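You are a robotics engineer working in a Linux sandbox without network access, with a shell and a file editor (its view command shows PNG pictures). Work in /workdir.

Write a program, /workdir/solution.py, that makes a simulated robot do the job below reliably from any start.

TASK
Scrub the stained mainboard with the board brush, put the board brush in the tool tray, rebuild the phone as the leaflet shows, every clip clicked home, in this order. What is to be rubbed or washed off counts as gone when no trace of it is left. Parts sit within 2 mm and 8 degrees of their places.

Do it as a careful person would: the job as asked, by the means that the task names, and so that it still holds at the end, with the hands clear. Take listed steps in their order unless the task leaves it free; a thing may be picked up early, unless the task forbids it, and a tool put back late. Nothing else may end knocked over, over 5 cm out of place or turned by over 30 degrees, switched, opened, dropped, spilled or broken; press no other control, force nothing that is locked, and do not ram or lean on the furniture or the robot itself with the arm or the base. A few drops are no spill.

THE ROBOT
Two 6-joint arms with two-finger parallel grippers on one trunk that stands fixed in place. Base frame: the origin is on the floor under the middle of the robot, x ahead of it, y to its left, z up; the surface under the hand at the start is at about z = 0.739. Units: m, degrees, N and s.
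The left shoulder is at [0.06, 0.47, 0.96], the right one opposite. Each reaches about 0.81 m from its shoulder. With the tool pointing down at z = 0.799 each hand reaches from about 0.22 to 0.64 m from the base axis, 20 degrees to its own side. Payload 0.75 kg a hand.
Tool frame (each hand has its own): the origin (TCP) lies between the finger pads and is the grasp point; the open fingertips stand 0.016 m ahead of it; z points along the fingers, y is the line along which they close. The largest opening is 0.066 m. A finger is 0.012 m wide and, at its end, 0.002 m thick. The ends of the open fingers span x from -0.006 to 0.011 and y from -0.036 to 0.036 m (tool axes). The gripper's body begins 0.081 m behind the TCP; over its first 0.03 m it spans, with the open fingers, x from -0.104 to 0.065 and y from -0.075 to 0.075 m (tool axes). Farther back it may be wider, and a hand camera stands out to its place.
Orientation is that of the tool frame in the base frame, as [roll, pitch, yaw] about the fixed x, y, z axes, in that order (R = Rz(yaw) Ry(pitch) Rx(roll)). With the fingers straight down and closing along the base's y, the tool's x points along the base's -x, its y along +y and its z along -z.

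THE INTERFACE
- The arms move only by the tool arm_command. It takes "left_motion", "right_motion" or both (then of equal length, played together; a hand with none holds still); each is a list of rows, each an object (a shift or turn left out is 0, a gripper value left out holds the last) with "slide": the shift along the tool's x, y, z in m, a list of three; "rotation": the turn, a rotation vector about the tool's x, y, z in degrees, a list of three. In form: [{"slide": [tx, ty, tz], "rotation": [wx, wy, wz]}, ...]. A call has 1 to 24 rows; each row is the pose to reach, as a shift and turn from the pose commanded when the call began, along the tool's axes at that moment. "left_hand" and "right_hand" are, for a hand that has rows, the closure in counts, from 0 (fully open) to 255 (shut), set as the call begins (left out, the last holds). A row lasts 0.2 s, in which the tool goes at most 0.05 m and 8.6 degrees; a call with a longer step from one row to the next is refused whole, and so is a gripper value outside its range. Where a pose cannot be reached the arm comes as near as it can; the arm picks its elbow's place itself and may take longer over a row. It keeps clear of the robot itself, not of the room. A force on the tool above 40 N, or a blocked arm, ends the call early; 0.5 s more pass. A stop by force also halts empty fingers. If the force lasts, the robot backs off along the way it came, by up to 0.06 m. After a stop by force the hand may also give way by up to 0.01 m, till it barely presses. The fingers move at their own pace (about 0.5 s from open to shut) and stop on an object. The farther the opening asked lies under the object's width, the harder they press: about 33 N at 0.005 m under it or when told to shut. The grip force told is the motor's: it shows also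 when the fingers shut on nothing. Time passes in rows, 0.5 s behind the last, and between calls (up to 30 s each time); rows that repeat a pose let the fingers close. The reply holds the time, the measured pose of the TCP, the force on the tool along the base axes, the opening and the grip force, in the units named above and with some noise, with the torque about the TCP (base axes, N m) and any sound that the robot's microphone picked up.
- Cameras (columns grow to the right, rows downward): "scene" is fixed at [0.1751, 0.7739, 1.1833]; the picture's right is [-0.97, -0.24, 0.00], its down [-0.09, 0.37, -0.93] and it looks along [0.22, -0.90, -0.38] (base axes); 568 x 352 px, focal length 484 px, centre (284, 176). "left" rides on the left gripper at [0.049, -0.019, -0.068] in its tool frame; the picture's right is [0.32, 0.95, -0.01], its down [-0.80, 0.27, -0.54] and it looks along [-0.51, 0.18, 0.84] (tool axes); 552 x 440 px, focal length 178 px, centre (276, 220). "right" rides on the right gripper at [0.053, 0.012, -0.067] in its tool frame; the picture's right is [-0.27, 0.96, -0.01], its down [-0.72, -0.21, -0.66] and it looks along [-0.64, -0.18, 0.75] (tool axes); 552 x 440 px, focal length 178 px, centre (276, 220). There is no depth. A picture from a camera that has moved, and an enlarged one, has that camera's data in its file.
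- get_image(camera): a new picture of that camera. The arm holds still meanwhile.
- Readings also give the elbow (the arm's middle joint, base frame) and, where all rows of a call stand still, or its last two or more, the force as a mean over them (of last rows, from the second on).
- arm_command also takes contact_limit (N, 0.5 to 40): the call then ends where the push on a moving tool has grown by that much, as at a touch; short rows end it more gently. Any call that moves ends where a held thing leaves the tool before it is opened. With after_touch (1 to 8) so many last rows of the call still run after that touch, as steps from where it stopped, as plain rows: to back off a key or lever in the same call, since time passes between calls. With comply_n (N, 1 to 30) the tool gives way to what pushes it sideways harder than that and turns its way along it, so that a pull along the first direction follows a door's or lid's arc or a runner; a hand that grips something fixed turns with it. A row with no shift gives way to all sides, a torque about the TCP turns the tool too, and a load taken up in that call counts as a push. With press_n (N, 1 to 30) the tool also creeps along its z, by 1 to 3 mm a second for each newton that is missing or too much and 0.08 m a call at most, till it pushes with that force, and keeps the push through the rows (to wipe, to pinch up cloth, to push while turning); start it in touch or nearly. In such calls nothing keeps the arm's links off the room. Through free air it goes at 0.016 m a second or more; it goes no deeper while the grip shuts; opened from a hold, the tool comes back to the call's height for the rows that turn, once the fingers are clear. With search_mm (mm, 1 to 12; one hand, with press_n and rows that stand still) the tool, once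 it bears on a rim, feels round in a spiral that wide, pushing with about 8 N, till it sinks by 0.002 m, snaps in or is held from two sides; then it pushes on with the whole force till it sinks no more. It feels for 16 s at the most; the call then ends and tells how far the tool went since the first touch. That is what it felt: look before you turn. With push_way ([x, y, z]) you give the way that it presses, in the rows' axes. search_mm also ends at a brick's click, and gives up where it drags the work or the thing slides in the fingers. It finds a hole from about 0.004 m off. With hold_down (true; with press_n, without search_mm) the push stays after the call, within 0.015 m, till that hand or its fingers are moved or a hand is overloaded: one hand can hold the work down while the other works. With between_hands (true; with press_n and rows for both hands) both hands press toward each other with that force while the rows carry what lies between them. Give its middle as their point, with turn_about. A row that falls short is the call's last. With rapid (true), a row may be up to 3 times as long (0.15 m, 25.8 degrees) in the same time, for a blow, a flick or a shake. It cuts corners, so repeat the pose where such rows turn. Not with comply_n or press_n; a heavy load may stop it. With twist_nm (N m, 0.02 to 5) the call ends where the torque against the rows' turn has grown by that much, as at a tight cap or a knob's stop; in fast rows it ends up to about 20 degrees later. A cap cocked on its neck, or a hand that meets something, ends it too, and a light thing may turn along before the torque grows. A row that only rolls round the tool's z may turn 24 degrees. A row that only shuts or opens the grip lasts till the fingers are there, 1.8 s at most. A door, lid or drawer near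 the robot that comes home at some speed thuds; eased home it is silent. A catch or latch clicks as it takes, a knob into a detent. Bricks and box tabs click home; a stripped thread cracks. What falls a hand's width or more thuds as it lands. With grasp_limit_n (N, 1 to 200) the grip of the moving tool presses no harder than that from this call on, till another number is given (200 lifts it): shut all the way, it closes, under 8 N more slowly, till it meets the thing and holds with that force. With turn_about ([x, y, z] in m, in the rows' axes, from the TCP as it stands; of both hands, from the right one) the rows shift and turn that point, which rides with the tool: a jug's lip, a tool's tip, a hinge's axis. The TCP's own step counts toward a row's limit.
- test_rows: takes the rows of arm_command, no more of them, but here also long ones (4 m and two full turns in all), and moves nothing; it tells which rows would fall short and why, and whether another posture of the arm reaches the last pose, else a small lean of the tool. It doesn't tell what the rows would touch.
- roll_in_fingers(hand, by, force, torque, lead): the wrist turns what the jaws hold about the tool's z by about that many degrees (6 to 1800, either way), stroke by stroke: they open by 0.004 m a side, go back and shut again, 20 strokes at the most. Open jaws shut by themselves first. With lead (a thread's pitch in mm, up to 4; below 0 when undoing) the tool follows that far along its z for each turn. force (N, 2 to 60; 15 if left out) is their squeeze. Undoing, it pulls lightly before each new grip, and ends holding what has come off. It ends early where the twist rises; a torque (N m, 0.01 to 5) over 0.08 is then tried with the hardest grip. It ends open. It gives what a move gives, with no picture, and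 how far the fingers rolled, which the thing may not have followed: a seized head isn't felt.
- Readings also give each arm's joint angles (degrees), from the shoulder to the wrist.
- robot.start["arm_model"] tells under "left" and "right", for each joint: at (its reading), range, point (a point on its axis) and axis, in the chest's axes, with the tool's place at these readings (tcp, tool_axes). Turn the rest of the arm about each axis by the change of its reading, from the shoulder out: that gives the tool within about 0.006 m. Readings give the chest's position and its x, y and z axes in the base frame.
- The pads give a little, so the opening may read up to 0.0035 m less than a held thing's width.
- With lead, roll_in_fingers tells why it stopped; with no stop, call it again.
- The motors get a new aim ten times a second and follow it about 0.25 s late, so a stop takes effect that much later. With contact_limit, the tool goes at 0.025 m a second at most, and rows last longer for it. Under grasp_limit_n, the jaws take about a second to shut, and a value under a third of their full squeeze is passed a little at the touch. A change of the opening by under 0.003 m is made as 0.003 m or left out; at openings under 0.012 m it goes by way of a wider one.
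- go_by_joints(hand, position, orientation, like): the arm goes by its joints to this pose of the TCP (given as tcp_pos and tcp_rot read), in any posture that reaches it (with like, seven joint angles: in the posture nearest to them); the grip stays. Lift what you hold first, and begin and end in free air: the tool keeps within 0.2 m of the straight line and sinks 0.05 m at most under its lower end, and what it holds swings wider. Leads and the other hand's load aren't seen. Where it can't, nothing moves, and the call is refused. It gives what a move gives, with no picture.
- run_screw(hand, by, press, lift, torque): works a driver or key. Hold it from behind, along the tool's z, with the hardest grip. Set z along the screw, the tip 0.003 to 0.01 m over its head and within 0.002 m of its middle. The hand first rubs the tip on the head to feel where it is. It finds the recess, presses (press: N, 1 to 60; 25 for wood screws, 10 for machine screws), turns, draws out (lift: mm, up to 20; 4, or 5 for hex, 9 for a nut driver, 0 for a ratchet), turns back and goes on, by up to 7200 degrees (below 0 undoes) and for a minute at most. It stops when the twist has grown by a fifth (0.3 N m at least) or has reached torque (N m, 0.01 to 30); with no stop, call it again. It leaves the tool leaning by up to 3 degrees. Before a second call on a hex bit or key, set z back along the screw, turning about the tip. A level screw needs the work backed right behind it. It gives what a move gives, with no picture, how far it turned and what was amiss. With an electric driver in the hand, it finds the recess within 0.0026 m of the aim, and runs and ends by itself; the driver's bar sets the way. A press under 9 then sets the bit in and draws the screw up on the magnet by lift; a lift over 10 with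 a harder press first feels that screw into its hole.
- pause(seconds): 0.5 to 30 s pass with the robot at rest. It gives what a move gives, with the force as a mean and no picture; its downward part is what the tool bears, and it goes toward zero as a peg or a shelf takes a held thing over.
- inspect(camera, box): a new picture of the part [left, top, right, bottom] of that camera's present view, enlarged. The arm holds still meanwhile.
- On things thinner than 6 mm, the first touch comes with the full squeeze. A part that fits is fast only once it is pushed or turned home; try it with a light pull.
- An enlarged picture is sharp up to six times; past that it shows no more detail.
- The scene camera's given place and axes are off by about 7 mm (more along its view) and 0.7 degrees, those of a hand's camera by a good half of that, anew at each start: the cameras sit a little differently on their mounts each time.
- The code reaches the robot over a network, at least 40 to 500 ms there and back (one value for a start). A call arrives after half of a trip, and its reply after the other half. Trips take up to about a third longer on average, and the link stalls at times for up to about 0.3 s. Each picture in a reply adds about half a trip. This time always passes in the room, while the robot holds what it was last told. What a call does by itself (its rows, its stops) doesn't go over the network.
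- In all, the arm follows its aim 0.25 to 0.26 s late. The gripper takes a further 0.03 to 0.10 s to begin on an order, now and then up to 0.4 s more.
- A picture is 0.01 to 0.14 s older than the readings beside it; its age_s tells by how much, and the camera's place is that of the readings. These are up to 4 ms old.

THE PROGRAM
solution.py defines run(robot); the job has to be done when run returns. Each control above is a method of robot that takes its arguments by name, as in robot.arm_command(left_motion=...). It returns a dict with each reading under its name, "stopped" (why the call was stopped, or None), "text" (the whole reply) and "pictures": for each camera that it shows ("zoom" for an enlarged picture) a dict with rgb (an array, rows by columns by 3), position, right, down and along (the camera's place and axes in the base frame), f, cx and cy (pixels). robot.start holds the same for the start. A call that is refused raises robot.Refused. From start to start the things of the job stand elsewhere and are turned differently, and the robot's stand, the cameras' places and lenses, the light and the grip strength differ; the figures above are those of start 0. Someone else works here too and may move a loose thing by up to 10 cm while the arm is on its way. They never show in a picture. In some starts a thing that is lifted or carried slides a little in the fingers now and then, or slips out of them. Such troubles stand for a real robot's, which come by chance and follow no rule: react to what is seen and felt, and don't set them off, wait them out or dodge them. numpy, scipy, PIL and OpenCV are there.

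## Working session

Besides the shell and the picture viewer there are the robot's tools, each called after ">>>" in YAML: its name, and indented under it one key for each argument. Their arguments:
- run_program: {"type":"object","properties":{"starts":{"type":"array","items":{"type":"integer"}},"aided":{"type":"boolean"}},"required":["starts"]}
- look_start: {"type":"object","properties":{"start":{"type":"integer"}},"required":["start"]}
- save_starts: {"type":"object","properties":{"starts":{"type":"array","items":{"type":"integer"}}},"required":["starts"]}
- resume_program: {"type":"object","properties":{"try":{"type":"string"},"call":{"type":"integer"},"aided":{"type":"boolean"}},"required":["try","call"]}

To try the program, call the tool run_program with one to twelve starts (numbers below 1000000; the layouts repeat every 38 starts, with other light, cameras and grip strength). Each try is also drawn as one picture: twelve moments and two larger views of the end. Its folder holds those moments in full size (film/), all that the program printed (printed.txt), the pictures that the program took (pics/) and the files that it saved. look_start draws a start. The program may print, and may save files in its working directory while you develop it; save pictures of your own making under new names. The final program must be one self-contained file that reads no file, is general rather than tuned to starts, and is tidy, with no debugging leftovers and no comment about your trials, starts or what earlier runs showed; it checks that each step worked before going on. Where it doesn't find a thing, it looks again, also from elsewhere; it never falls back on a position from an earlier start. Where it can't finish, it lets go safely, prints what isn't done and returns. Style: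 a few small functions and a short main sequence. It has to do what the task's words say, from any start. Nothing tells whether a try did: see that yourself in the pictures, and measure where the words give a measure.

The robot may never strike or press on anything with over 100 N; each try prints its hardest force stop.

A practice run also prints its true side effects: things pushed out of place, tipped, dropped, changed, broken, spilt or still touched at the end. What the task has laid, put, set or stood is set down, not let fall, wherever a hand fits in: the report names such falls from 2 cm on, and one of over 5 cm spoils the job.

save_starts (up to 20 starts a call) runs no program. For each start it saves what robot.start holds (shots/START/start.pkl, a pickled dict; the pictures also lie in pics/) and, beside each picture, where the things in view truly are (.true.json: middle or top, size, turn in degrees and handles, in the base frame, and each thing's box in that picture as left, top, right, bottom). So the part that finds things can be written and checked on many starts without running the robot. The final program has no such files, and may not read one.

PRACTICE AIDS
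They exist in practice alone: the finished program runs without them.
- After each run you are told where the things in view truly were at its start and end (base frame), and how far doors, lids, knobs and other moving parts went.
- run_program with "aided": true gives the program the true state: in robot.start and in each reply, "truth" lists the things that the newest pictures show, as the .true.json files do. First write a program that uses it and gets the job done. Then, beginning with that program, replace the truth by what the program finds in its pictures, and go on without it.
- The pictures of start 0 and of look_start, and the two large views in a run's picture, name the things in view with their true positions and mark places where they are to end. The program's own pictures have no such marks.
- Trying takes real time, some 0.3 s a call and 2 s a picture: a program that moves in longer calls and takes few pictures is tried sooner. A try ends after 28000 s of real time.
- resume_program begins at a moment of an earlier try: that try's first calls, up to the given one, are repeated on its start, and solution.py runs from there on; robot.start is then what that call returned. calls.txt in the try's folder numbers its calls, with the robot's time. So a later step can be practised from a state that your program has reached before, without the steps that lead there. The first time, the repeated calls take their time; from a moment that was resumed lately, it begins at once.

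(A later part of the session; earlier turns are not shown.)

```bash
cd /workdir; cat src/e_arm.py src/f_plan.py
```

```text
# -------------------------------------------------------------------- arms

class Trouble(Exception):
    """A step did not work."""


class Lost(Exception):
    """A thing is nowhere to be found."""


def rows_between(A, B, shift, turn):
    """In how many steps of at most this shift and turn the pose A gets to B."""
    move = as_vector(inv(A) @ B)
    return int(max(norm(move[:3]) / shift, norm(move[3:]) / turn)) + 1


def hand_pose(tip, yaw, lean=0):
    """The tool pose with the fingertips there, pointing down and leaning toward the heading yaw."""
    return pose(tip, yaw * Z) @ spin((180 - lean) * Y) @ pose(-TIP)


def fingertips(opening, width=TIP_WIDTH):
    """The corners of the fingers' ends, in the tool's axes."""
    return TIP + np.c_[box(width, opening), np.full(4, -0.2)]


def lowest(T, opening=0):
    """How far down the fingertips reach at a tool pose."""
    return apply(T, fingertips(opening))[:, 2].min()


class Arm:
    """One arm, commanded joint by joint so that its sag and friction can be allowed for."""
    # Command minus angle, in the middle of the friction, for the levers of the upper arm, the forearm and the hand.
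    SAG = -np.array([[0, 0, 0], [.96, .64, .13], [0, .45, .08], [0, 0, 0], [0, 0, .35], [0, 0, 0]])
    FRICTION = np.array([.33, .66, .42, .14, .12, .27])     # half the dead band; the shoulder's per degree of sag
    SCATTER = np.array([.06, .12, .18, .14, .2, .12])       # of where a joint comes to rest
    CREEP = np.array([.015, .01, .01, .2, .2, .15])         # the step at which the friction builds up
    STIFFNESS = np.radians([76, 210, 225, 36, 78, 18]) * 1000     # N mm per degree
    LIFT_LIMIT = 69.9

    def __init__(self, robot, belief, side):
        self.robot, self.belief, self.side = robot, belief, side
        self.slot, self.load, self.clicks, self.q = belief.reserve(belief.ARM_DOUBT), None, 0, 0
        belief.lasting += list(self.slot)
        self.fence = SHOULDER["right"][1]       # how far to the right it goes of its own accord
        self.read(robot.start)
        picture = robot.start["pictures"][side]
        self.focal, self.middle = picture["f"], np.array([picture["cx"], picture["cy"]])
        self.given_mount, self.mount_readings = inv(forward(side, self.q)) @ camera_pose(picture), []
        self.command, self.trim, self.friction = self.q, np.zeros(6), self.FRICTION
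        self.trim_doubt, self.friction_doubt = (0.5 * self.SCATTER) ** 2, (0.12 * self.FRICTION) ** 2
        self.fingers = Thing("fingers", None)
        belief.put(self.fingers, np.eye(4), np.zeros(6), self)

    def call(self, control, **arguments):
        try:
            reply = getattr(self.robot, control)(**arguments)
        except self.robot.Refused as refusal:
            raise Trouble(f"{control} was refused: {refusal}") from None
        heard = "".join(line for line in reply["text"].splitlines() if line.startswith("heard"))
        self.clicks += heard.count("snap") - heard.count("pop")
        return reply

    # what is known about it

    def read(self, reply):
        def value(name):
            return np.array(reply[f"{self.side}_{name}"], float)
        before, self.q = self.q, np.delete(value("joint angles"), 2)
        self.travel = min(1, norm((self.q - before) * [1, 1, .5, 1, .5, .3]) / 30)
        self.belief.loosen(self.slot, np.sqrt(self.travel) * self.belief.ARM_DRIFT)
        self.poses = [pose(value("tcp_pos") * 1000,
                           Rotation.from_euler("xyz", value("tcp_rot"), degrees=True).as_rotvec(degrees=True))]
        self.angles, self.force, self.opening = self.q, value("contact_force"), 1000 * value("opening")
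        self.squeeze, self.reply, self.view = value("finger_force"), reply, View()
        self.fuse()

    def fuse(self):
        """The joint angles that agree best with all readings taken at this posture."""
        back = inv(forward(self.side, self.angles))
        weight = np.sqrt(len(self.poses)) / np.array([.12, .12, .12, .05, .05, .05])
        miss = np.mean([as_vector(back @ T) for T in self.poses], 0)
        A = np.r_[jacobian(self.side, self.angles) * weight[:, None], np.eye(6) / 0.04]
        self.q = self.angles + np.linalg.lstsq(A, np.r_[miss * weight, np.zeros(6)], rcond=None)[0]

    @staticmethod
    def levers(q):
        return np.sin(np.radians([q[1] + 11, q[1] + q[2], q[1] + q[2] + q[4]]))

    def bending(self, q):
        """How each offset and bend of the error model shows in the joints."""
        return np.c_[np.eye(6), np.eye(6)[:, [1, 2, 4]] * (self.levers(q) - [.85, .95, 0])]

    def sensitivity(self):
        J = jacobian(self.side, self.q + self.offsets(self.q))
        return np.c_[J @ self.bending(self.q), np.r_[self.tool[:3, :3].T, np.zeros((3, 3))]]

    def offsets(self, q):
        return self.bending(q) @ self.belief.state[self.slot[:9]]

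    def pose_at(self, q):
        return pose(self.belief.state[self.slot[9:12]]) @ forward(self.side, q + self.offsets(q))

    def joints_for(self, T):
        q = inverse(self.side, pose(-self.belief.state[self.slot[9:12]]) @ T)
        return q - self.offsets(q - self.offsets(q))

    @property
    def tool(self):
        return self.pose_at(self.q)

    @property
    def tip(self):
        return apply(self.tool, TIP)

    @property
    def lowest(self):
        return lowest(self.tool, self.opening)

    @property
    def mount(self):
        return self.given_mount @ nudge(self.belief.state[self.slot[12:]])

    @property
    def eye(self):
        return self.tool @ self.mount

    # its camera

    def snap(self, point=None, size=0):
        """Add a picture to the view from this posture: whole, or enlarged to a patch of that size at the point."""
        while self.travel > 0.01:
            self.read(self.call("pause", seconds=0.5))
        if point is None:
            picture = self.call("get_image", camera=self.side)["pictures"][self.side]
        else:
            seen = apply(inv(self.eye), point)
            scale = self.focal / max(seen[2], 10)
            half = self.middle * np.clip(size * scale / (2 * self.middle[1]), 1 / 6, 1)
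            centre = np.clip(seen[:2] * scale + self.middle, half, 2 * self.middle - half)
            box = [float(v) for v in np.r_[centre - half, centre + half]]
            picture = self.call("inspect", camera=self.side, box=box)["pictures"]["zoom"]
        told = camera_pose(picture) @ inv(self.given_mount)
        self.mount_readings.append(as_vector(inv(told) @ self.poses[0]))
        self.poses.append(told @ nudge(np.mean(self.mount_readings, 0)))
        self.fuse()
        self.view.add(picture)
        DEBUG.picture(self, picture)

    def sight(self, hiding=()):
        """The view from this posture, but for what the fingers and these things hide, and its eye."""
        bodies = [apply(self.tool, blade) for blade in Fingers(self.opening).blades(60)]
        bodies += [apply(thing.place, thing.shape.points) for thing in hiding]
        self.view.screen_off([apply(inv(self.eye), body) for body in bodies])
        return self.view, self.eye

    def hints(self, thing, within, yaws=(-6, -3, 0, 3, 6)):
        """Poses before the camera that a search for a thing finds within so many mm of its place."""
        (T, _, S), shape = self.belief.expect(self, thing), thing.shape
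        ray = inv(T)[:3, 3]
        doubt = np.sqrt(ray @ S[:3, :3] @ ray) / (ray @ ray)
        planes = [pose(k * doubt * T[:3, 3]) @ T @ pose(shape.face * Z)
                  for k in ((-1.6, -0.8, 0, 0.8, 1.6) if doubt * shape.radius > 1.5 * shape.step else (0,))]
        return [None] + [Survey(self.view, plane, shape.radius + 5 * shape.step + within, shape.step).find(shape, yaws)[0][1]
                         for plane in planes]

    def see(self, thing, least=0.35, within=0, hiding=(), **options):
        """Match a thing in the pictures taken at this posture. Gives the share of its edges found, or 0."""
        if thing is not self.fingers:
            self.sight(hiding)
        return self.belief.observe(self, self.view, thing, least, self.hints(thing, within, **options) if within else [None])

    # its motion

    def dead_band(self, q):
        """What the friction's measure is multiplied by: the shoulder's grows with its load."""
        return np.array([1, -self.SAG[1] @ self.levers(q), 1, 1, 1, 1])

    def lead(self, q, ways=0, force=np.zeros(3)):
        """The command that brings the joints, moving these ways, to these angles with the fingertips exerting a force."""
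        force = force @ forward(self.side, q)[:3, :3]
        give = np.degrees(jacobian(self.side, q).T) @ np.r_[force, np.radians(np.cross(TIP, force))] / self.STIFFNESS
        return q + self.SAG @ self.levers(q) + self.trim + ways * self.friction * self.dead_band(q) + give

    def swing(self, T):
        """Go through free air by the joints. This also sets the command to a known pose."""
        q = self.lead(self.joints_for(T))
        aim = forward(self.side, q)
        angles = Rotation.from_matrix(aim[:3, :3]).as_euler("xyz", degrees=True)
        self.read(self.call("go_by_joints", hand=self.side, position=list(aim[:3, 3] / 1000), orientation=list(angles),
                            like=list(np.insert(q, 2, 0))))
        self.command = q

    def send(self, commands, opening=None, **options):
        """Play rows of joint commands."""
        if opening is not None:
            options[f"{self.side}_hand"] = int(round(255 * np.clip(1 - opening / 66, 0, 1)))
        rows = [self.command]
        for q in np.minimum(commands, [360, self.LIFT_LIMIT, 360, 360, 360, 360]):
            n = rows_between(forward(self.side, rows[-1]), forward(self.side, q), 46, 8)
            rows += list(np.linspace(rows[-1], q, n + 1)[1:])
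        for k in range(1, len(rows), 24):
            chunk, back = rows[k:k + 24], inv(forward(self.side, self.command))
            moves = [as_vector(back @ forward(self.side, q)) for q in chunk]
            options[f"{self.side}_motion"] = [{"slide": list(m[:3] / 1000), "rotation": list(m[3:])} for m in moves]
            self.read(self.call("arm_command", **options))
            self.command = self.q if self.reply["stopped"] else chunk[-1]
            DEBUG.move(self)
            if self.reply["stopped"] and (self.load or "left the tool" not in self.reply["stopped"]):
                raise Trouble(self.reply["stopped"])
            if self.load and self.opening < 2:
                raise Trouble(f"the {self.load.name} left the tool")
            if self.reply["stopped"]:
                return self.send(rows[k:])
            if "out of reach" in self.reply["text"]:
                self.swing(pose([2, 0, 2]) @ self.tool)

    def grip(self, opening, rows=3, **options):
        self.send([self.command] * rows, opening, **options)

    def go(self, *goals, pace=30, force=0, **options):
        """Move the tool in straight lines through these poses, easing out of the first and into the last."""
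        poses = [self.tool]
        for start, goal in zip([self.tool, *goals], goals):
            n = rows_between(start, goal, pace, 6.5)
            poses += [between(start, goal, step / n) for step in range(1, n + 1)]
        poses[1:1] = [between(*poses[:2], 0.3)]
        poses[-1:-1] = [between(*poses[-2:], 0.65)]
        path = [self.joints_for(T) for T in poses[1:]]
        ways = np.tanh(np.diff([self.q, *path], axis=0) / self.CREEP)
        self.send([self.lead(q, way, -force * Z) for q, way in zip(path, ways)], **options)

    def rise(self, height, pace=6):
        self.go(raised(self.tool, height), pace=pace)

    def adjust(self, step):
        """Make one small step of the joints, and learn their trim and friction from the miss."""
        before, way = self.q, np.tanh(step / self.CREEP)
        command = self.lead(before + step, way)
        if abs(command - self.command)[:3].max() < 0.15 and not step[1]:
            # The motors ignore a command that barely changes, so vary the shoulder's within its dead band.
            command[1] += np.copysign(0.2, command[1] - self.command[1])
        self.send([command])
        stuck = (abs(self.q - before) < 0.04) * [1, 1, 1, 0, 0, 1]
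        miss, way = (before + step - self.q + 0.1 * way * stuck).clip(-.5, .5), way * self.dead_band(before)
        gain = (step != 0) / (self.trim_doubt + way ** 2 * self.friction_doubt + self.SCATTER ** 2)
        self.trim = (self.trim + gain * self.trim_doubt * miss).clip(-2.5 * self.SCATTER, 2.5 * self.SCATTER)
        self.friction = (self.friction + gain * self.friction_doubt * way * miss).clip(*np.outer([.5, 1.6], self.FRICTION))
        self.trim_doubt = self.trim_doubt * (1 - gain * self.trim_doubt) + (0.02 * self.FRICTION) ** 2
        self.friction_doubt = self.friction_doubt * (1 - gain * way ** 2 * self.friction_doubt) + (0.02 * self.FRICTION) ** 2

    def linearise(self, goal, points):
        """How the joints shift these points of the tool and turn the tool, and what of that is missing to a goal."""
        T = self.tool
        J = np.kron(np.eye(2), T[:3, :3]) @ jacobian(self.side, self.q + self.offsets(self.q))
        levers = np.radians(np.dot(points, T[:3, :3].T))
        return (np.vstack([J[:3] + np.cross(J[3:].T, lever).T for lever in levers] + [J[3:]]),
                np.r_[(apply(goal, points) - apply(T, points)).ravel(), as_vector(goal @ inv(T))[3:]])

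    def steer(self, goal, points, across, upright, tries=40):
        """Adjust the joints till these points of the tool are within so many mm of where the goal has them."""
        scale = np.r_[np.tile([across, across, upright], len(points)), 2.5, 2.5, 2.5]
        self.trim_doubt = np.maximum(self.trim_doubt, (0.3 * self.SCATTER) ** 2)
        for attempt in range(tries + 1):
            A, miss = self.linearise(goal, points)
            DEBUG.steer(self, attempt, miss, len(points))
            if abs(miss / scale).max() < 1 + attempt / tries or attempt == tries:
                DEBUG.steered(self)
                return abs(miss / scale).max() < 2
            self.adjust(self.best_step(A / scale[:, None], miss / scale))

    @staticmethod
    def best_step(A, miss):
        """The step that removes the miss with the fewest of the three heavy joints, which stay put when unused."""
        for heavy in ((0, 0, 0), (0, 1, 0), (0, 0, 1), (1, 0, 0), (0, 1, 1), (1, 1, 0), (1, 1, 1)):
            used = A * [*heavy, 1, 1, 1]
            step = np.linalg.solve(used.T @ used + 0.3 * np.eye(6), used.T @ miss)
            if abs(A @ step - miss).max() < 0.85 - 0.15 * sum(heavy):
                break
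        return step

    def push(self, force, T):
        """Bear down with this force on what holds the tool up at the pose T."""
        command = self.lead(self.joints_for(T), np.sign(force) * np.eye(6)[1], -force * Z)
        self.send([(self.command + command) / 2, command])

    def drag(self, shift, turn, force=4):
        """Bear down lightly, and pull harder and harder till the fingertips have shifted and turned so far."""
        tips = fingertips(self.opening, 0)[1:3]
        goal = pose(self.tip + shift, turn * Z) @ pose(-self.tip) @ self.tool
        way = unit(self.linearise(goal, tips)[1][:6])
        weight = np.r_[np.ones(6), 0.15, 0.15, 0.15]
        for pull in np.arange(0.5, 6, 0.6):
            A, miss = self.linearise(goal, tips)
            if miss[:6] @ way < 0.4:
                break
            A = A * weight[:, None] * [1, 0, 1, 1, 1, 1]     # the shoulder has too much friction for this
            step = np.linalg.solve(A.T @ A + 0.01 * np.eye(6), A.T @ (miss * [1, 1, 0, 1, 1, 0, 0, 0, 0.15]))
            self.send([self.lead(self.q + step, np.tanh(step / 0.2), pull * unit(shift) - force * Z)])
            DEBUG.say("   drag", apply(goal, TIP) - self.tip, self.force)


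# ---------------------------------------------------------------- planning

CARRY = 46      # how high over the table the fingertips travel
BODY = np.c_[polygon(65, 25, 0, 50, -104, 25, -104, -25, 0, -50, 65, -25), np.full(6, -81)]    # the gripper's corners
SHANKS = np.concatenate([Fingers(20).blades(length) for length in (25, 50)])[:, [4, 7]].reshape(-1, 3)


def hand_angles(T):
    """The yaw and the lean of a tool pose."""
    yaw = heading(T[:, 1]) - 90
    return yaw, heading([-T[2, 2], T[:3, 2] @ spin(yaw * Z)[:3, 0]])


def spread(poses, points):
    """The points at each of many poses."""
    return points @ np.swapaxes(poses[..., :3, :3], -1, -2) + poses[..., None, :3, 3]


def off_trunk(T):
    """How far the gripper's body stays from the robot's own at these tool poses."""
    return (spread(T, BODY) @ [1, 0, 0.3]).min(-1) - 434


def strain(arm, T):
    """How awkward tool poses are for an arm; infinite where it cannot take them."""
    q = inverse(arm.side, T) - arm.offsets(np.array([0, 62, 45, 0, 45, 0]))
    _, lift, elbow, twist, bend, roll = np.moveaxis(abs(q), -1, 0)
    lean = np.degrees(np.arccos(np.clip(-T[..., 2, 2], -1, 1)))
    terms = [lean / 40, (55 - elbow) / 15, (lift - 64) / 4, twist / 70, (28 - bend) / 15, roll / 300, 1 - off_trunk(T) / 35]
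    possible = (lift < 70) & (elbow > 20) & (twist < 100) & (bend > 15) & (bend < 118) & (roll < 160) & (terms[-1] < 1)
    return np.where(possible, np.square(np.maximum(terms, 0)).sum(0), np.inf)


def effort(bench, T):
    """The strain of tool poses for each arm; infinite too where the hand would meet the jig or the trays."""
    cost = np.array([strain(arm, T) for arm in bench.arms])
    some = np.isfinite(cost).any(0)
    x, y, z = np.moveaxis(spread(inv(bench.phone.pose) @ T[some], np.r_[BODY, SHANKS]), -1, 0)
    blocked = ((abs(x) < 102) & (abs(y) < 60) & (z < 7)).any(1) | (z[:, :len(BODY)] < 16 - JIG).any(1)
    cost[:, some] += np.where(blocked, np.inf, 0)
    return cost


def aloft(arm, T, height=CARRY):
    return raised(T, max(0, arm.belief.table + height - apply(T, TIP)[2]))


def in_reach(arm, T, elbow=45):
    """The pose, shifted as far as it takes to keep the hand over the bench and the elbow bent."""
    T = pose([max(0, 25 - off_trunk(T)), max(0, arm.fence - T[1, 3]), 0]) @ T
    inward = pose(-2 * unit((T[:3, 3] - SHOULDER[arm.side]) * [T[0, 3] > 330, 1, 0]))
    while arm.joints_for(T)[2] < elbow:
        T = inward @ T
    return T


def route(arm, A, B):
    """Tool poses from A to B along which the wrist stays within its limits and a held thing stays level."""
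    (yaw_a, lean_a), (yaw_b, lean_b) = hand_angles(A), hand_angles(B)
    q_a, q_b = arm.joints_for(A), arm.joints_for(B)
    turn = wrap(yaw_b - yaw_a)
    for turn in (turn, turn - np.copysign(360, turn)):
        n = int(max(norm(B[:3, 3] - A[:3, 3]) / 29, np.hypot(turn, lean_b - lean_a) / 6.3)) + 1
        stops = np.linspace([*apply(A, TIP), yaw_a, lean_a], [*apply(B, TIP), yaw_a + turn, lean_b], n + 1)
        path = [in_reach(arm, hand_pose(s[:3], *s[3:]), min(40, q_a[2], q_b[2])) for s in stops[1:-1]] + [B]
        q = np.array([q_a] + [arm.joints_for(T) for T in path])
        if abs(np.diff(q, axis=0)).max() < 45 and abs(q[1:, [3, 5]]).max() < 172 and q[:, 4].max() < 124:
            return path
    return None


def pinch(lean, depth):
    """The tool pose with the blades centred on the origin and their lowest corner so far under it."""
    T = hand_pose(0 * Z, 0, lean)
    T = raised(T, -depth - lowest(T))
    blade = apply(T, np.r_[BLADE_END[1:3], BLADE_END[1:3] + 30 * BLADE_TAPER[1:3]])
    corner = blade[:2, 2].argmin()
    sides = [np.interp(0, blade[i, 2] + [0, 1e-3, 2e-3], blade[i, 0]) for i in ([corner, 0, 2], [corner, 1, 3])]
    return pose(-np.mean(sides) * X) @ T


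def on_posts(item, table):
    return tilt(item.pose) < 10 and (POST + TRAY) / 2 < item.pose[2, 3] - table < JIG


def ground(item, table):
    """The height of what is under the fingers beside an item."""
    return item.foot - (POST - TRAY) * on_posts(item, table)


def grasps(item, table):
    """All ways to pinch an item where it lies: tool poses, widths, and what speaks against each."""
    options, floor = [], ground(item, table)
    for x, y, yaw, width, against in item.grips:
        against = np.inf if against >= 3 and on_posts(item, table) else against
        centre, closing = apply(item.pose, [x, y, item.waist]), (item.pose @ spin(yaw * Z))[:3, 1]
        fingers = Fingers(width + 6).outline()[::7]
        for lean in range(-40, 51, 5):
            T = pinch(lean, min(item.depth, centre[2] - floor))
            for flip, shift in product((-90, 90), (0,) if item.thin else (0, -3.5, 3.5)):
                G = pose(centre, (heading(closing) + flip) * Z) @ pose(shift * X) @ T
                crowded = 0 if on_posts(item, table) else item.clutter(apply(inv(item.pose) @ G, fingers))
                missed = sum(np.exp(-(norm(as_vector(inv(G) @ item.pose @ M)[3:]) / 25) ** 2) for M in item.misses)
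                options.append((G, width, against + abs(shift) / 4 + 15 * closing[2] ** 2 + 25 * crowded + 2 * missed))
    return [np.array(column) for column in zip(*options)]


def hindrance(phone, T, widths):
    """How far fingers round things of these widths have to stay over the tool poses T, to clear what is in the phone."""
    tips = np.array([np.concatenate(Fingers(width + 3).blades(4)) for width in widths])
    return np.maximum(0, -phone.shape.clearance(spread(inv(phone.pose) @ T, tips), 2.5))


def easiest(bench, cost, starts, ends, widths):
    """Of the ways to carry, indexed by arm, end and grasp, the cheapest that a wrist can follow."""
    for a, end, g in zip(*np.unravel_index(np.argsort(cost, None)[:150], cost.shape)):
        arm = bench.arms[a]
        if np.isfinite(cost[a, end, g]) and route(arm, aloft(arm, starts[g]), aloft(arm, ends[end, g])):
            return Carry(arm, starts[g], widths[g], ends[end, g], end, cost[a, end, g])
    return Carry(None, None, 0, None, 0, np.inf)


Carry = namedtuple("Carry", "arm start width end goal cost")


def plan_carry(bench, item, goals, stops=()):
    """The first leg of the easiest way to one of the goals, if need be by way of stops on the table."""
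    starts, widths, against = grasps(item, bench.belief.table)
    ends = np.array([*goals, *stops])[:, None] @ inv(level(item.pose)) @ starts
    cost, is_stop = effort(bench, ends), np.arange(len(ends)) >= len(goals)
    if isinstance(item, Part):
        cost[:, ~is_stop] += (hindrance(bench.phone, ends[~is_stop], widths) / 3) ** 2
        against += hindrance(bench.phone, starts, widths) ** 2
    rest = np.where(is_stop, np.inf, 0)
    for _ in range(2):
        onward = (cost + rest[:, None]).min(1, keepdims=True)
        rest[is_stop] = 1.5 + 1.5 * item.thin + (cost + onward).min((0, 2))[is_stop]
    rest += norm(ends[:, 0, :3, 1] - starts[0, :3, 1], axis=1) * item.shape.radius / 150
    return easiest(bench, (effort(bench, starts) + against)[:, None] + cost + rest[:, None], starts, ends, widths)


def plan_turn(bench, item, stops):
    """The carry to one of the stops that turns an item farthest toward upright."""
    starts, widths, against = grasps(item, bench.belief.table)
    options = [(stop[:3, 3] + height * Z, heading(stop[:3, 3] - shoulder), lean) for stop in stops[::len(stops) // 6 + 1]
               for shoulder in SHOULDER.values() for lean in range(-45, 61, 5) for height in (8, 14, 20)]
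    ends = np.array([hand_pose(*option) for option in options])
    up = unit(item.pose[:3, 2] @ starts[:, :3, :3] * [1, 0, 1])
    askew = np.degrees(np.arccos(np.clip(ends[:, 2, :3] @ up.T, -1, 1)))
    release = effort(bench, ends) + [(tip[2] - bench.belief.table) / 15 for tip, _, _ in options]
    cost = (effort(bench, starts) + against)[:, None] + release[..., None] + askew / 12 + 5 * (askew > 91)
    return easiest(bench, cost, starts, np.broadcast_to(ends[:, None], (*askew.shape, 4, 4)), widths)


def plan_touch(bench, part):
    """The arm, the tool pose and the opening that best bring a corner of each fingertip onto a part in the phone."""
    T = bench.phone.pose @ part.nearest_seat(inv(bench.phone.pose) @ part.pose)
    point = np.r_[apply(part.pose, part.button)[:2], apply(T, part.button)[2]]
    options = [(hand_pose(point, heading(part.pose[:, 0]) + yaw, lean) @ pose([-TIP_WIDTH / 2 * np.sign(lean), 0, 0.2]),
                (part.span / (abs(spin(yaw * Z)[:2, 1]) + 1e-6)).min())
               for yaw in range(0, 360, 15) for lean in (-20, -12, 12, 16, 20, 25, 30, 35, 40, 45, 50)]
    room = np.array([bench.phone.shape.clearance(apply(inv(bench.phone.pose) @ G, Fingers(opening).outline()[::3]), 1.5)
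                     for G, opening in options])
    poses = np.array([G for G, _ in options])
    cost = (effort(bench, poses) + 3 * np.minimum(room - 0.3, 0) ** 2
            + [np.minimum(strain(arm, raised(poses, -30)), 20) + 0.5 * (arm is not bench.arm) for arm in bench.arms])
    if not np.isfinite(cost.min()):
        raise Trouble(f"no fingertip gets to the {part.name}")
    a, k = np.unravel_index(cost.argmin(), cost.shape)
    return bench.arms[a], *options[k]
```

```bash
cd /workdir; cat src/g_hand.py src/h_bench.py
```

```text
# ---------------------------------------------------------------- handling

JIG_PLAY = [.5, .5, 0, 0, 0, .4]    # how far a touch may shift and turn the frame in the jig


def travel(arm, T, **options):
    """Bring the tool to a pose over the things on the table."""
    start, end = aloft(arm, arm.tool), aloft(arm, T)
    path = route(arm, start, end)
    if path:
        return arm.go(start, *path, T, **options)
    if arm.load:
        raise Trouble(f"the wrist cannot turn the {arm.load.name} that far")
    arm.go(in_reach(arm, aloft(arm, start, 130)))
    arm.swing(in_reach(arm, aloft(arm, end, 130)))
    arm.go(end, T, **options)


def overlook(arm, point, distance, turn=0, least_lean=0):
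    """A tool pose that points at the point from this high over it, leaning as little as the arm's reach allows."""
    yaw = heading(point - SHOULDER[arm.side])
    options = np.array([hand_pose(point, yaw, lean) @ spin(turn * Z) @ pose([-8, 0, -distance / np.cos(np.radians(lean))])
                        for lean in range(least_lean, 55, 5)])
    return in_reach(arm, options[np.argmin(strain(arm, options) + np.arange(len(options)) / 4)], 30)


def viewpoint(arm, T, point, side):
    """A tool pose turned like T, from which the camera sees the point past the fingers, so many degrees to one side."""
    T = aloft(arm, T)
    eye, ray = (T @ arm.mount)[:3, 3], T[:3, :3] @ np.tan(np.radians([-12, side, 45]))
    return in_reach(arm, pose(point - eye - ray * (point - eye)[2] / ray[2]) @ T, 30)


def look(arm, thing, **options):
    arm.snap(thing.middle, 2 * thing.shape.radius + 16 + 2 * options.get("within", 0))
    return arm.see(thing, **options)


def follow(arm, thing):
    """Look at a thing again, trusting this view most for where it lies across."""
    arm.belief.loosen(thing.slot, [.4, .4, .1, 0, 0, .2])
    if not look(arm, thing, least=0.25):
        raise Trouble(f"the {thing.name} is not where it was")


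def examine(arm, thing, T, hiding=(), spare=0):
    """Measure where a thing is from two sides, with the hand turned as in T. So many of the views may fail."""
    for side, within in ((-20, 12), (20, 5)):
        travel(arm, viewpoint(arm, T, apply(T, TIP), side), opening=None if arm.load else 66)
        if thing.shape.radius > 60:
            arm.snap(apply(T, TIP), 100)
        spare -= not look(arm, thing, within=within, hiding=hiding)
        if spare < 0:
            raise Trouble(f"the {thing.name} is not where it was")


def tied(T, thing):
    """A function that gives the pose T, shifted and turned about the vertical as the thing has been since."""
    then = thing.pose
    return lambda: pose(thing.pose[:3, 3], heading((thing.pose @ inv(then))[:, 0]) * Z) @ pose(-then[:3, 3]) @ T


def feel_ground(arm, item):
    """Set the open fingers down on either side of an item, and so learn how high it lies."""
    floor = ground(item, arm.belief.table)
    arm.rise(floor + 0.5 - arm.lowest, pace=4)
    arm.push(5, arm.tool)
    DEBUG.say("FEEL", item.name, "%.2f" % (arm.lowest - floor), "lean %.0f" % hand_angles(arm.tool)[1], arm.side, arm.force)
    if abs(arm.lowest - floor) < 3:
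        arm.belief.feel(arm, item, arm.lowest - floor)
    arm.push(0.5, arm.tool)


def reach_round(item, carry):
    """Bring the open fingers round an item. Gives the pose in the tool's axes that it will have once they shut."""
    arm, grasp, pads = carry.arm, tied(carry.start, item), fingertips(carry.width)
    examine(arm, item, grasp())
    item.misses.append(inv(item.pose) @ grasp())
    raised_up = on_posts(item, arm.belief.table)
    above = 3 + apply(item.pose, item.shape.hull)[:, 2].max() - lowest(grasp())
    arm.go(aloft(arm, grasp()), raised(grasp(), above + 2), opening=carry.width + 8 + 5 * raised_up)
    follow(arm, item)
    arm.steer(raised(grasp(), above), pads, 1, 2, 15)
    item.loose = True
    if (isinstance(item, Part) and abs(wrap(tilt(item.pose), 180)) < 10 and item.foot < arm.belief.table + JIG
            and not (raised_up and item.shape.radius > 40)):
        feel_ground(arm, item)
    free = lowest(grasp()) > ground(item, arm.belief.table) + 0.6 or arm.lowest > lowest(grasp()) + 2
    if free:
        arm.rise(lowest(grasp()) - arm.lowest, pace=4)
    follow(arm, item)
    if free:
        arm.steer(grasp(), pads * [0.3, 0.5, 1], 0.7 if item.small else 1.3, 0.4 - 0.18 * item.thin + item.roughness[2], 20)
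    DEBUG.say("before", as_vector(inv(grasp()) @ arm.tool), "low %.2f" % (arm.lowest - item.foot), arm.force)
    return nudge(as_vector(inv(arm.tool) @ grasp()) * [1, 0, 1, 0, 1, 0]) @ inv(grasp()) @ item.pose


def pick(item, carry):
    """Pinch an item as planned, and lift it. Tells whether the fingers have it squarely."""
    arm, held = carry.arm, reach_round(item, carry)
    height = arm.tip[2]
    arm.grip(0, 6, grasp_limit_n=15)
    DEBUG.say("SHUT %s %.1f of %.1f" % (item.name, arm.opening, carry.width))
    squarely = abs(arm.opening + 0.7 - carry.width) < (1.5 if item.small else 3.5)
    if arm.opening < 0.5 * min(carry.width, 12) or not squarely and item.foot > arm.belief.table + POST - 4:
        raise Trouble(f"the fingers missed the {item.name}")
    arm.belief.put(item, held, item.roughness + [.5, .5, .2, 1, 1, 1.5], arm)
    arm.load = item
    look(arm, item)
    arm.rise(20)
    DEBUG.say("rose %.1f" % (arm.tip[2] - height))
    if arm.tip[2] < height + 14.5:
        arm.rise(height - arm.tip[2], pace=4)
        let_go(arm, item.place, np.full(6, 3))
        raise Trouble(f"the {item.name} does not come away freely")
    item.misses.clear()
    return squarely


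def check_load(arm):
    """Measure how the load sits in the fingers, where it may have slid."""
    item, slide = arm.load, np.array([3, 3, 3, 12, 12, 4])
    arm.snap(item.middle, 2 * item.shape.radius + 22)
    (T, _, S), view = arm.belief.expect(arm, item), arm.sight()[0]
    still = fit(view, item.shape, T, S + np.diag(0.04 * slide) ** 2)[0]
    slid = max(fit(view, item.shape, T, S + np.diag(slide) ** 2, hint)[0] for hint in arm.hints(item, 9))
    DEBUG.say("  load %.2f %.2f" % (still, slid))
    slid = slid > max(0.4, still + 0.12)
    arm.belief.loosen(item.slot, slide * (1 if slid else 0.04))
    if not arm.see(item, 0.18, within=9 * slid):
        raise Trouble(f"the {item.name} is not to be seen in the fingers")


def let_go(arm, T, doubt):
    """Open the fingers a little, expect their load at T, and draw them up."""
    item, arm.load = arm.load, None
    arm.belief.put(item, T, doubt)
    arm.grip(arm.opening + 4.5 + 5 * item.roughness[1])
    arm.rise(15)


def set_down(arm, T, floor):
    """Bring the load to the tool pose T, or as near as keeps it and the fingers just off the floor, and let it go."""
    item = arm.load
    lowest = apply(T, np.r_[apply(item.pose, item.shape.hull), BLADE_END])[:, 2].min()
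    T = raised(T, max(0, floor + 0.5 - lowest))
    travel(arm, raised(T, 8))
    arm.steer(raised(T, 6), [TIP], 3, 2, 5)
    arm.rise(apply(T, TIP)[2] - arm.tip[2], pace=3)
    let_go(arm, raised(item.place, floor - item.foot), [2, 2, 1, 3, 3, 3])


def rub(arm, spot, width):
    """Stroke the held brush to and fro along the x of the pose spot, working across this width."""
    held = inv(arm.load.pose @ BRISTLES)
    T = spot @ pose(-width / 2 * Y) @ held
    travel(arm, raised(T, 10), opening=0, grasp_limit_n=200)
    arm.steer(raised(T, 6), [TIP], 1.5, 2, 6)
    arm.rise(-9, pace=3)
    arm.push(3, arm.tool)
    spot = raised(spot, arm.tip[2] - apply(T, TIP)[2])
    floor = arm.tip[2] - 3
    strokes = [spot @ pose([9 * (-1) ** k, y, 0]) @ held
               for k, y in enumerate(np.arange(-width / 2 - 2, width / 2 + 4, 0.5).clip(-width / 2, width / 2 + 1))]
    for k in range(0, len(strokes), 7):
        arm.go(*strokes[k:k + 7], pace=7, force=3)
        DEBUG.say("  rub", apply(inv(spot) @ arm.load.place, BRISTLES[:3, 3]), arm.force, arm.opening)
        if arm.tip[2] < floor or arm.opening < 5:
            raise Trouble(f"the {arm.load.name} gives way in the fingers")
    arm.rise(12, pace=4)
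    check_load(arm)


def lay_in(arm, phone, seat):
    """Hold the load just over its seat in the phone and let it go."""
    part, corners = arm.load, arm.load.shape.corners()
    gap, play = 1.1, 0.55 if part.thin and part.clip else 0.35

    def over(gap):
        T = seat @ inv(part.pose)
        points = np.vstack([apply(T, Fingers(arm.opening + wider).outline()) for wider in (0, 2.5, 4.5)]
                           + [apply(seat, part.shape.hull)])
        return phone.pose @ raised(T, gap + max(1.8, -phone.shape.clearance(points, 1)))

    def check():
        arm.snap((phone.pose @ seat)[:3, 3], 120)
        check_load(arm)
        arm.belief.loosen(phone.slot, [.2, .2, 0, 0, 0, .15])
        arm.see(phone, hiding=[part])

    arm.belief.loosen(phone.slot, JIG_PLAY)
    examine(arm, phone, over(20), [part], spare=1)
    arm.go(over(15), over(6))
    check()
    for _ in range(5):
        if not arm.steer(over(gap), apply(part.pose, corners), 0.6 * play, 0.7):
            gap += 0.6
        check()
        DEBUG.say("hover", as_vector(inv(phone.pose @ seat) @ part.place), arm.force)
        if abs(apply(part.place, corners) - apply(phone.pose @ seat, corners))[:, :2].max() < play:
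            break
    let_go(arm, phone.pose @ raised(seat, 1.4), [.7, .7, 1.5, 3, 3, 2])


def misfit(arm, phone, part):
    """Look at a part in the phone from three sides. Gives the motion from its seat to where it lies, if it is seen."""
    shape, seat, sights = part.shape, part.nearest_seat(inv(phone.pose) @ part.pose), []
    arm.belief.loosen(phone.slot, JIG_PLAY)
    for turn in np.array([100, 0, -100]) * np.copysign(1, arm.q[5] * MIRROR[arm.side][5]):
        T = overlook(arm, part.middle, 30 + shape.radius / 2, turn)
        travel(arm, viewpoint(arm, T, part.middle, 20), opening=66)
        arm.snap(part.middle, 2 * shape.radius + 24)
        seen = look(arm, phone, within=4, hiding=[part])
        sights.append((arm.sight()[0], inv(phone.seen) if seen else inv(phone.pose) @ arm.eye))
    view, eye = sights[0]
    survey = Survey(view, inv(eye) @ raised(seat, shape.face + 1), shape.radius + 5 * shape.step + 5, shape.step)
    starts = seat, inv(phone.pose) @ part.pose, eye @ survey.find(shape, range(-24, 25, 3))[0][1]
    doubt = 1.2, 1.2, .6, 40 / shape.radius, 40 / shape.radius, 3
    quality, T = max((triangulate(shape, sights, start, 0.5, doubt) for start in starts), key=first)
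    DEBUG.misfit(arm, part, seat, sights, quality, T, off_colour(shape, sights, T))
    if quality < 0.33:
        return None
    arm.belief.put(part, phone.pose @ T, np.ones(6))
    return as_vector(inv(seat) @ T) * [1, 1, 1, 1, 1, part.fold < 24]


def touch(arm, T, opening):
    """Set the fingertips down lightly at the pose T. Gives how far over it they come to rest."""
    travel(arm, raised(T, 10), opening=opening)
    for allowed in (1, 1.1, 1.2, 1.4, 1.7, np.inf):
        arm.steer(raised(T, 5), fingertips(opening, 0), 0.6, 1, 15)
        arm.rise(apply(T, TIP)[2] - arm.tip[2] - 0.5, pace=3)
        if norm((arm.tip - apply(T, TIP))[:2]) < allowed + opening / 10:
            break
        arm.rise(5)
    arm.push(2.5, arm.tool)
    return arm.lowest - lowest(T)


def press(arm, limit):
    """Bear down harder and harder, up to a force or a step past a click, or till the fingertips slide off."""
    T, clicks, out = arm.tool, arm.clicks, []
    for force in range(7, limit + 10, 5):
        clicked = arm.clicks > clicks
        arm.push(force, T)
        out.append("%d:%.1f/%d%s" % (force, (arm.tip - apply(T, TIP))[2], arm.force[2], "C" * (arm.clicks - clicks)))
        if clicked or arm.force[2] > limit or norm(arm.tip - apply(T, TIP)) > 3.5:
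            break
    DEBUG.say("press", np.round(hand_angles(T)), (arm.tip - apply(T, TIP)) @ spin(hand_angles(T)[0] * Z)[:3, :3], *out)
    arm.push(0, T)


# --------------------------------------------------------------- the bench

class Scan:
    """A sharp picture of a square of the table from high above, kept to be searched."""

    def __init__(self, arm, aim, height=290, turn=0):
        aim, self.half = np.r_[aim[:2], arm.belief.table + POST], 0.43 * (height + 85)
        travel(arm, overlook(arm, aim, height, turn), opening=66)
        self.plane = pose(aim - self.half / 5 * unit(arm.tool[:3, 0] * [1, 1, 0]))
        arm.snap()
        for corner in box(self.half, self.half):
            arm.snap(apply(self.plane, [*corner, 0]), 1.3 * self.half)
        self.view, eye = arm.sight()[0].flattened(inv(arm.eye) @ self.plane, self.half + 35, 0.7)
        self.eye = arm.eye @ eye
        self.spots = self.survey(1.6).spots(8)
        DEBUG.scan(self, arm)

    def survey(self, cell, spot=None):
        plane, half = (inv(self.eye) @ self.plane, self.half + 30 * cell) if spot is None else (spot, 16)
        return Survey(self.view, plane, half, cell, TRAY_WHITE)

    def find(self, thing):
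        """Where a thing may lie, as (likeness, pose)."""
        shape, lies = thing.shape, thing.lies(1.6)
        if shape.radius < 12:
            found = [max((self.survey(0.7, spot).find(shape, yaws, 1, attitude)[0] for attitude, yaws in lies[:2]), key=first)
                     for spot in self.spots]
        else:
            found = self.survey(np.clip(shape.radius / 30, 1.2, 2)).find(shape, lies[0][1], 2)
        return [(likeness, self.eye @ T) for likeness, T in found]


def candidates(scans, thing, passed):
    """Points where the scans suggest a thing, the likeliest first, but none near the points passed."""
    points = []
    for likeness, T in sorted((found for scan in scans for found in scan.find(thing)), key=first, reverse=True):
        if all(norm((T[:3, 3] - point)[:2]) > 12 for point in points + passed):
            points.append(apply(T, thing.shape.face * Z))
    return points


class Bench:
    """The two arms and what they know of the things before them."""

    def __init__(self, robot):
        self.belief = Belief(739)
        self.arms, self.arm = [Arm(robot, self.belief, side) for side in ("left", "right")], None
        self.phone, self.parts = Thing("phone frame", Shape(JIG_TOP + FRAME)), phone_parts()
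        self.brush = Item("board brush", 1, HEAD_GRIP, 11, 5)
        self.brush.roughness = np.array([1.5, 0.7, 1.5, 8, 1, 0.7])
        self.scans, self.emptied, self.room = [], [], None

    @property
    def clicks(self):
        return sum(arm.clicks for arm in self.arms)

    def use(self, arm):
        """Make this the working arm, and take the other one out of its way."""
        if arm is not self.arm:
            if self.arm:
                self.arm.go(aloft(self.arm, self.arm.tool), in_reach(self.arm, aloft(self.arm, self.arm.tool, 130), 60))
            self.arm = None
            for each in sorted(self.arms, key=lambda a: a is arm):
                each.swing(hand_pose([330, (0.6 if each is arm else 0.85) * SHOULDER[each.side][1], 930], 0))
            self.arm = arm
        return arm

    def arm_for(self, point):
        spans = [norm((point - SHOULDER[arm.side])[:2]) for arm in self.arms]
        return self.use(self.arm if self.arm and spans[self.arms.index(self.arm)] < 640 else self.arms[np.argmin(spans)])

    def find_phone(self, arm):
        for aim in ((440, -50), (420, -250), (420, 150)):
            for likeness, T in Scan(arm, aim).find(self.phone):
                DEBUG.say("phone?", likeness, as_vector(T))
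                self.belief.put(self.phone, raised(T, self.belief.table + JIG - T[2, 3]), [30, 30, 0, .02, .02, 5])
                travel(arm, overlook(arm, T[:3, 3], 160))
                if look(arm, self.phone, least=0.55, within=40, yaws=np.add.outer([0, 180], [-6, -3, 0, 3, 6]).ravel()):
                    return
        raise Trouble("the phone frame is not to be seen")

    def calibrate(self, arm):
        """Learn where the camera sits from its view of the fingers, and the joints' errors from views of the phone."""
        travel(arm, overlook(arm, np.r_[330, 0.32 * SHOULDER[arm.side][1], self.belief.table], 90))
        for opening in (66, 33.13, 8.02):
            arm.grip(opening)
            arm.fingers.shape = Fingers(opening - 0.1)
            for side in (-1, 1) if opening > 30 else (0,):
                arm.snap(apply(arm.tool, TIP + [0, side * opening / 2, -5]), 45)
            arm.see(arm.fingers)
        good = 0
        for distance, turn, lean in 2 * [(120, 0, 10), (85, 70, 0), (65, -60, 15), (55, 0, 35), (60, 0, -10)]:
            travel(arm, overlook(arm, self.phone.pose[:3, 3], distance if good else 120, turn, lean), opening=66)
            for x in (-45, 45):
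                arm.snap(apply(self.phone.pose, x * X), 120)
            good += arm.see(self.phone, 0.55, within=40) > 0
            if good == 5:
                return
        raise Trouble(f"the {arm.side} camera does not make out the phone frame")

    def survey(self, turn=0):
        """Scan the whole bench."""
        self.scans, self.emptied = [], []
        for arm in sorted(self.arms, key=lambda a: a is not self.arm):
            inner, outer = self.phone.pose[1, 3] + ([130, 380] if arm.side == "left" else [-110, -290])
            for aim in ((290, inner), (460, inner), (630, inner), (610, outer), (440, outer), (270, outer)):
                self.scans.append(Scan(self.use(arm), aim, turn=turn))

    def get_bearings(self):
        self.find_phone(self.use(self.arms[1]))
        for arm in self.arms[::-1]:
            self.calibrate(self.use(arm))
            arm.fence = self.phone.pose[1, 3] - 420
            DEBUG.say("cal", self.belief.state[arm.slot], self.belief.table, as_vector(self.phone.pose))
        self.phone.shape = Shape(FRAME)
        self.survey()
        self.stops(self.brush)

    # finding things

    def leads(self, item):
        """Points at which to look for an item, and whether they have to be checked from high up first."""
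        if item.pose is None:
            yield from ((point, True) for point in candidates(self.scans, item, self.emptied)[:5])
        else:
            last = item.middle
            yield last, False
            for turn in (0, 70):
                scan = Scan(self.arm_for(last), last, 240, turn)
                yield from ((point, True) for point in candidates([scan], item, [])[:3])
        for turn in (50, -50):
            self.survey(turn)
            yield from ((point, True) for point in candidates(self.scans, item, [])[:7])
            item.loose = True

    def inspect(self, item, point, height):
        """Look at a point from two sides. Gives the score and the pose of the item there, and the sights."""
        arm, sights = self.arm_for(point), []
        for side in (-17, 17):
            travel(arm, viewpoint(arm, overlook(arm, point, height), point, side), opening=66)
            arm.snap(point, 2 * item.shape.radius + 65)
            sights.append(arm.sight())
        score, T = recognise(item, sights, point, 20)
        DEBUG.inspected(self, item, point, height, score, T, sights)
        doubtful = item.small and score > 0.8 and (score < 1.2 or tilt(T) > 20)
        rivals = [part for part in self.parts if doubtful and part.small and part is not item]
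        if not -8 < T[2, 3] - self.belief.table < 40 or any(recognise(rival, sights, T[:3, 3], 3)[0] > score for rival in rivals):
            score = 0
        return score, T, sights

    def locate(self, item):
        """Find an item and measure how it lies."""
        for point, doubtful in self.leads(item):
            for height in [280] * doubtful + [45 + item.shape.radius]:
                score, T, sights = self.inspect(item, point, height)
                point = apply(T, item.shape.face * Z)
                if score < (0.85 if height == 280 else 1.1):
                    break
            else:
                flat = tilt(T) < 20 and np.ptp(apply(T, item.shape.corners())[:, 2]) < 1 + item.shape.radius / 20
                self.belief.put(item, level(T) if flat else T, [1.5, 1.5, 1.5, *[0.2 if flat else 3] * 2, 2])
                item.clutter = Clutter(item, sights)
                self.emptied.append(point)
                return
        raise Lost(f"the {item.name} is nowhere to be seen")

    def find_tool_tray(self):
        """The pose of the floor of the long green tray, and its length and width."""
        for shift in ((-170, -170), (-170, -270), (-170, -50), (-70, -170), (-170, 150), (0, -300)):
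            aim = np.maximum(self.phone.pose[:3, 3] + [*shift, 0], [280, -np.inf, 0])
            scan = Scan(self.arm_for(aim), aim, 330, heading(aim - SHOULDER[self.arm.side]))
            red, green, blue = cv2.split(np.log(scan.survey(1).image))
            mask = cv2.morphologyEx(np.uint8((green > red + 0.3) & (green > blue + 0.15)), cv2.MORPH_OPEN, np.ones((3, 3)))
            for contour in cv2.findContours(mask, cv2.RETR_EXTERNAL, cv2.CHAIN_APPROX_SIMPLE)[0]:
                centre, size, yaw = cv2.minAreaRect(contour)
                if 195 < max(size) < 280 and 45 < min(size) < 90:
                    centre = apply(scan.plane, [*np.subtract(centre, len(mask) / 2), TRAY - POST])
                    DEBUG.say("tray", centre, np.round(size), round(yaw), )
                    return pose(centre, (yaw + 90 * (size[1] > size[0])) * Z), np.array([max(size), min(size)])
        raise Lost("the tool tray is nowhere to be seen")

    def stops(self, item):
        """Level poses of an item on bare table, which is told by the colour around the jig."""
        if not self.arm.load:
            aim = self.phone.pose[:3, 3] * [0.75, 0.4, 0]
            scan = Scan(self.arm, aim, 330, heading(aim - SHOULDER[self.arm.side]))
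            survey = scan.survey(3)
            hue = np.log(cv2.GaussianBlur(survey.image, (0, 0), 0.7)) @ [[1, 0, 0], [-1, 1, 0.25], [0, -1, 0]]
            self.grid = np.diag([1 / 3, 1 / 3, 1, 1]) @ pose(np.full(3, 1.5 * len(hue))) @ inv(scan.plane)
            rim = self.cells(apply(self.phone.pose, np.c_[disc(2) * [135, 95], np.zeros(32)]), hue)
            bare = norm(hue - np.median(hue[rim][survey.shown[rim]], 0), axis=2) < 0.13
            bare &= survey.shown & ((features(survey.image)[..., 2:] ** 2).sum(2) < 0.3)
            self.room = 3 * cv2.distanceTransform(np.uint8(bare), cv2.DIST_L2, 3)
            DEBUG.room(survey.image, self.room)
        yaws = range(0, 360 // item.fold, 15)
        places = np.array([pose([x, y, self.belief.table], yaw * Z) for x in np.arange(260, self.phone.pose[0, 3] + 30, 20)
                           for y in range(-260, 261, 20)
                           if self.room[self.cells(np.array([x, y, 0]), self.room)] > 25 for yaw in yaws]).reshape(-1, 4, 4)
        places = places[self.room[self.cells(spread(places, item.shape.hull[::4]), self.room)].min(1) > 12]
        return np.random.default_rng(len(self.emptied)).permutation(places)[:240]

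    def cells(self, points, image):
        cells = apply(self.grid, points).astype(int).clip(0, len(image) - 1)
        return cells[..., 1], cells[..., 0]
```

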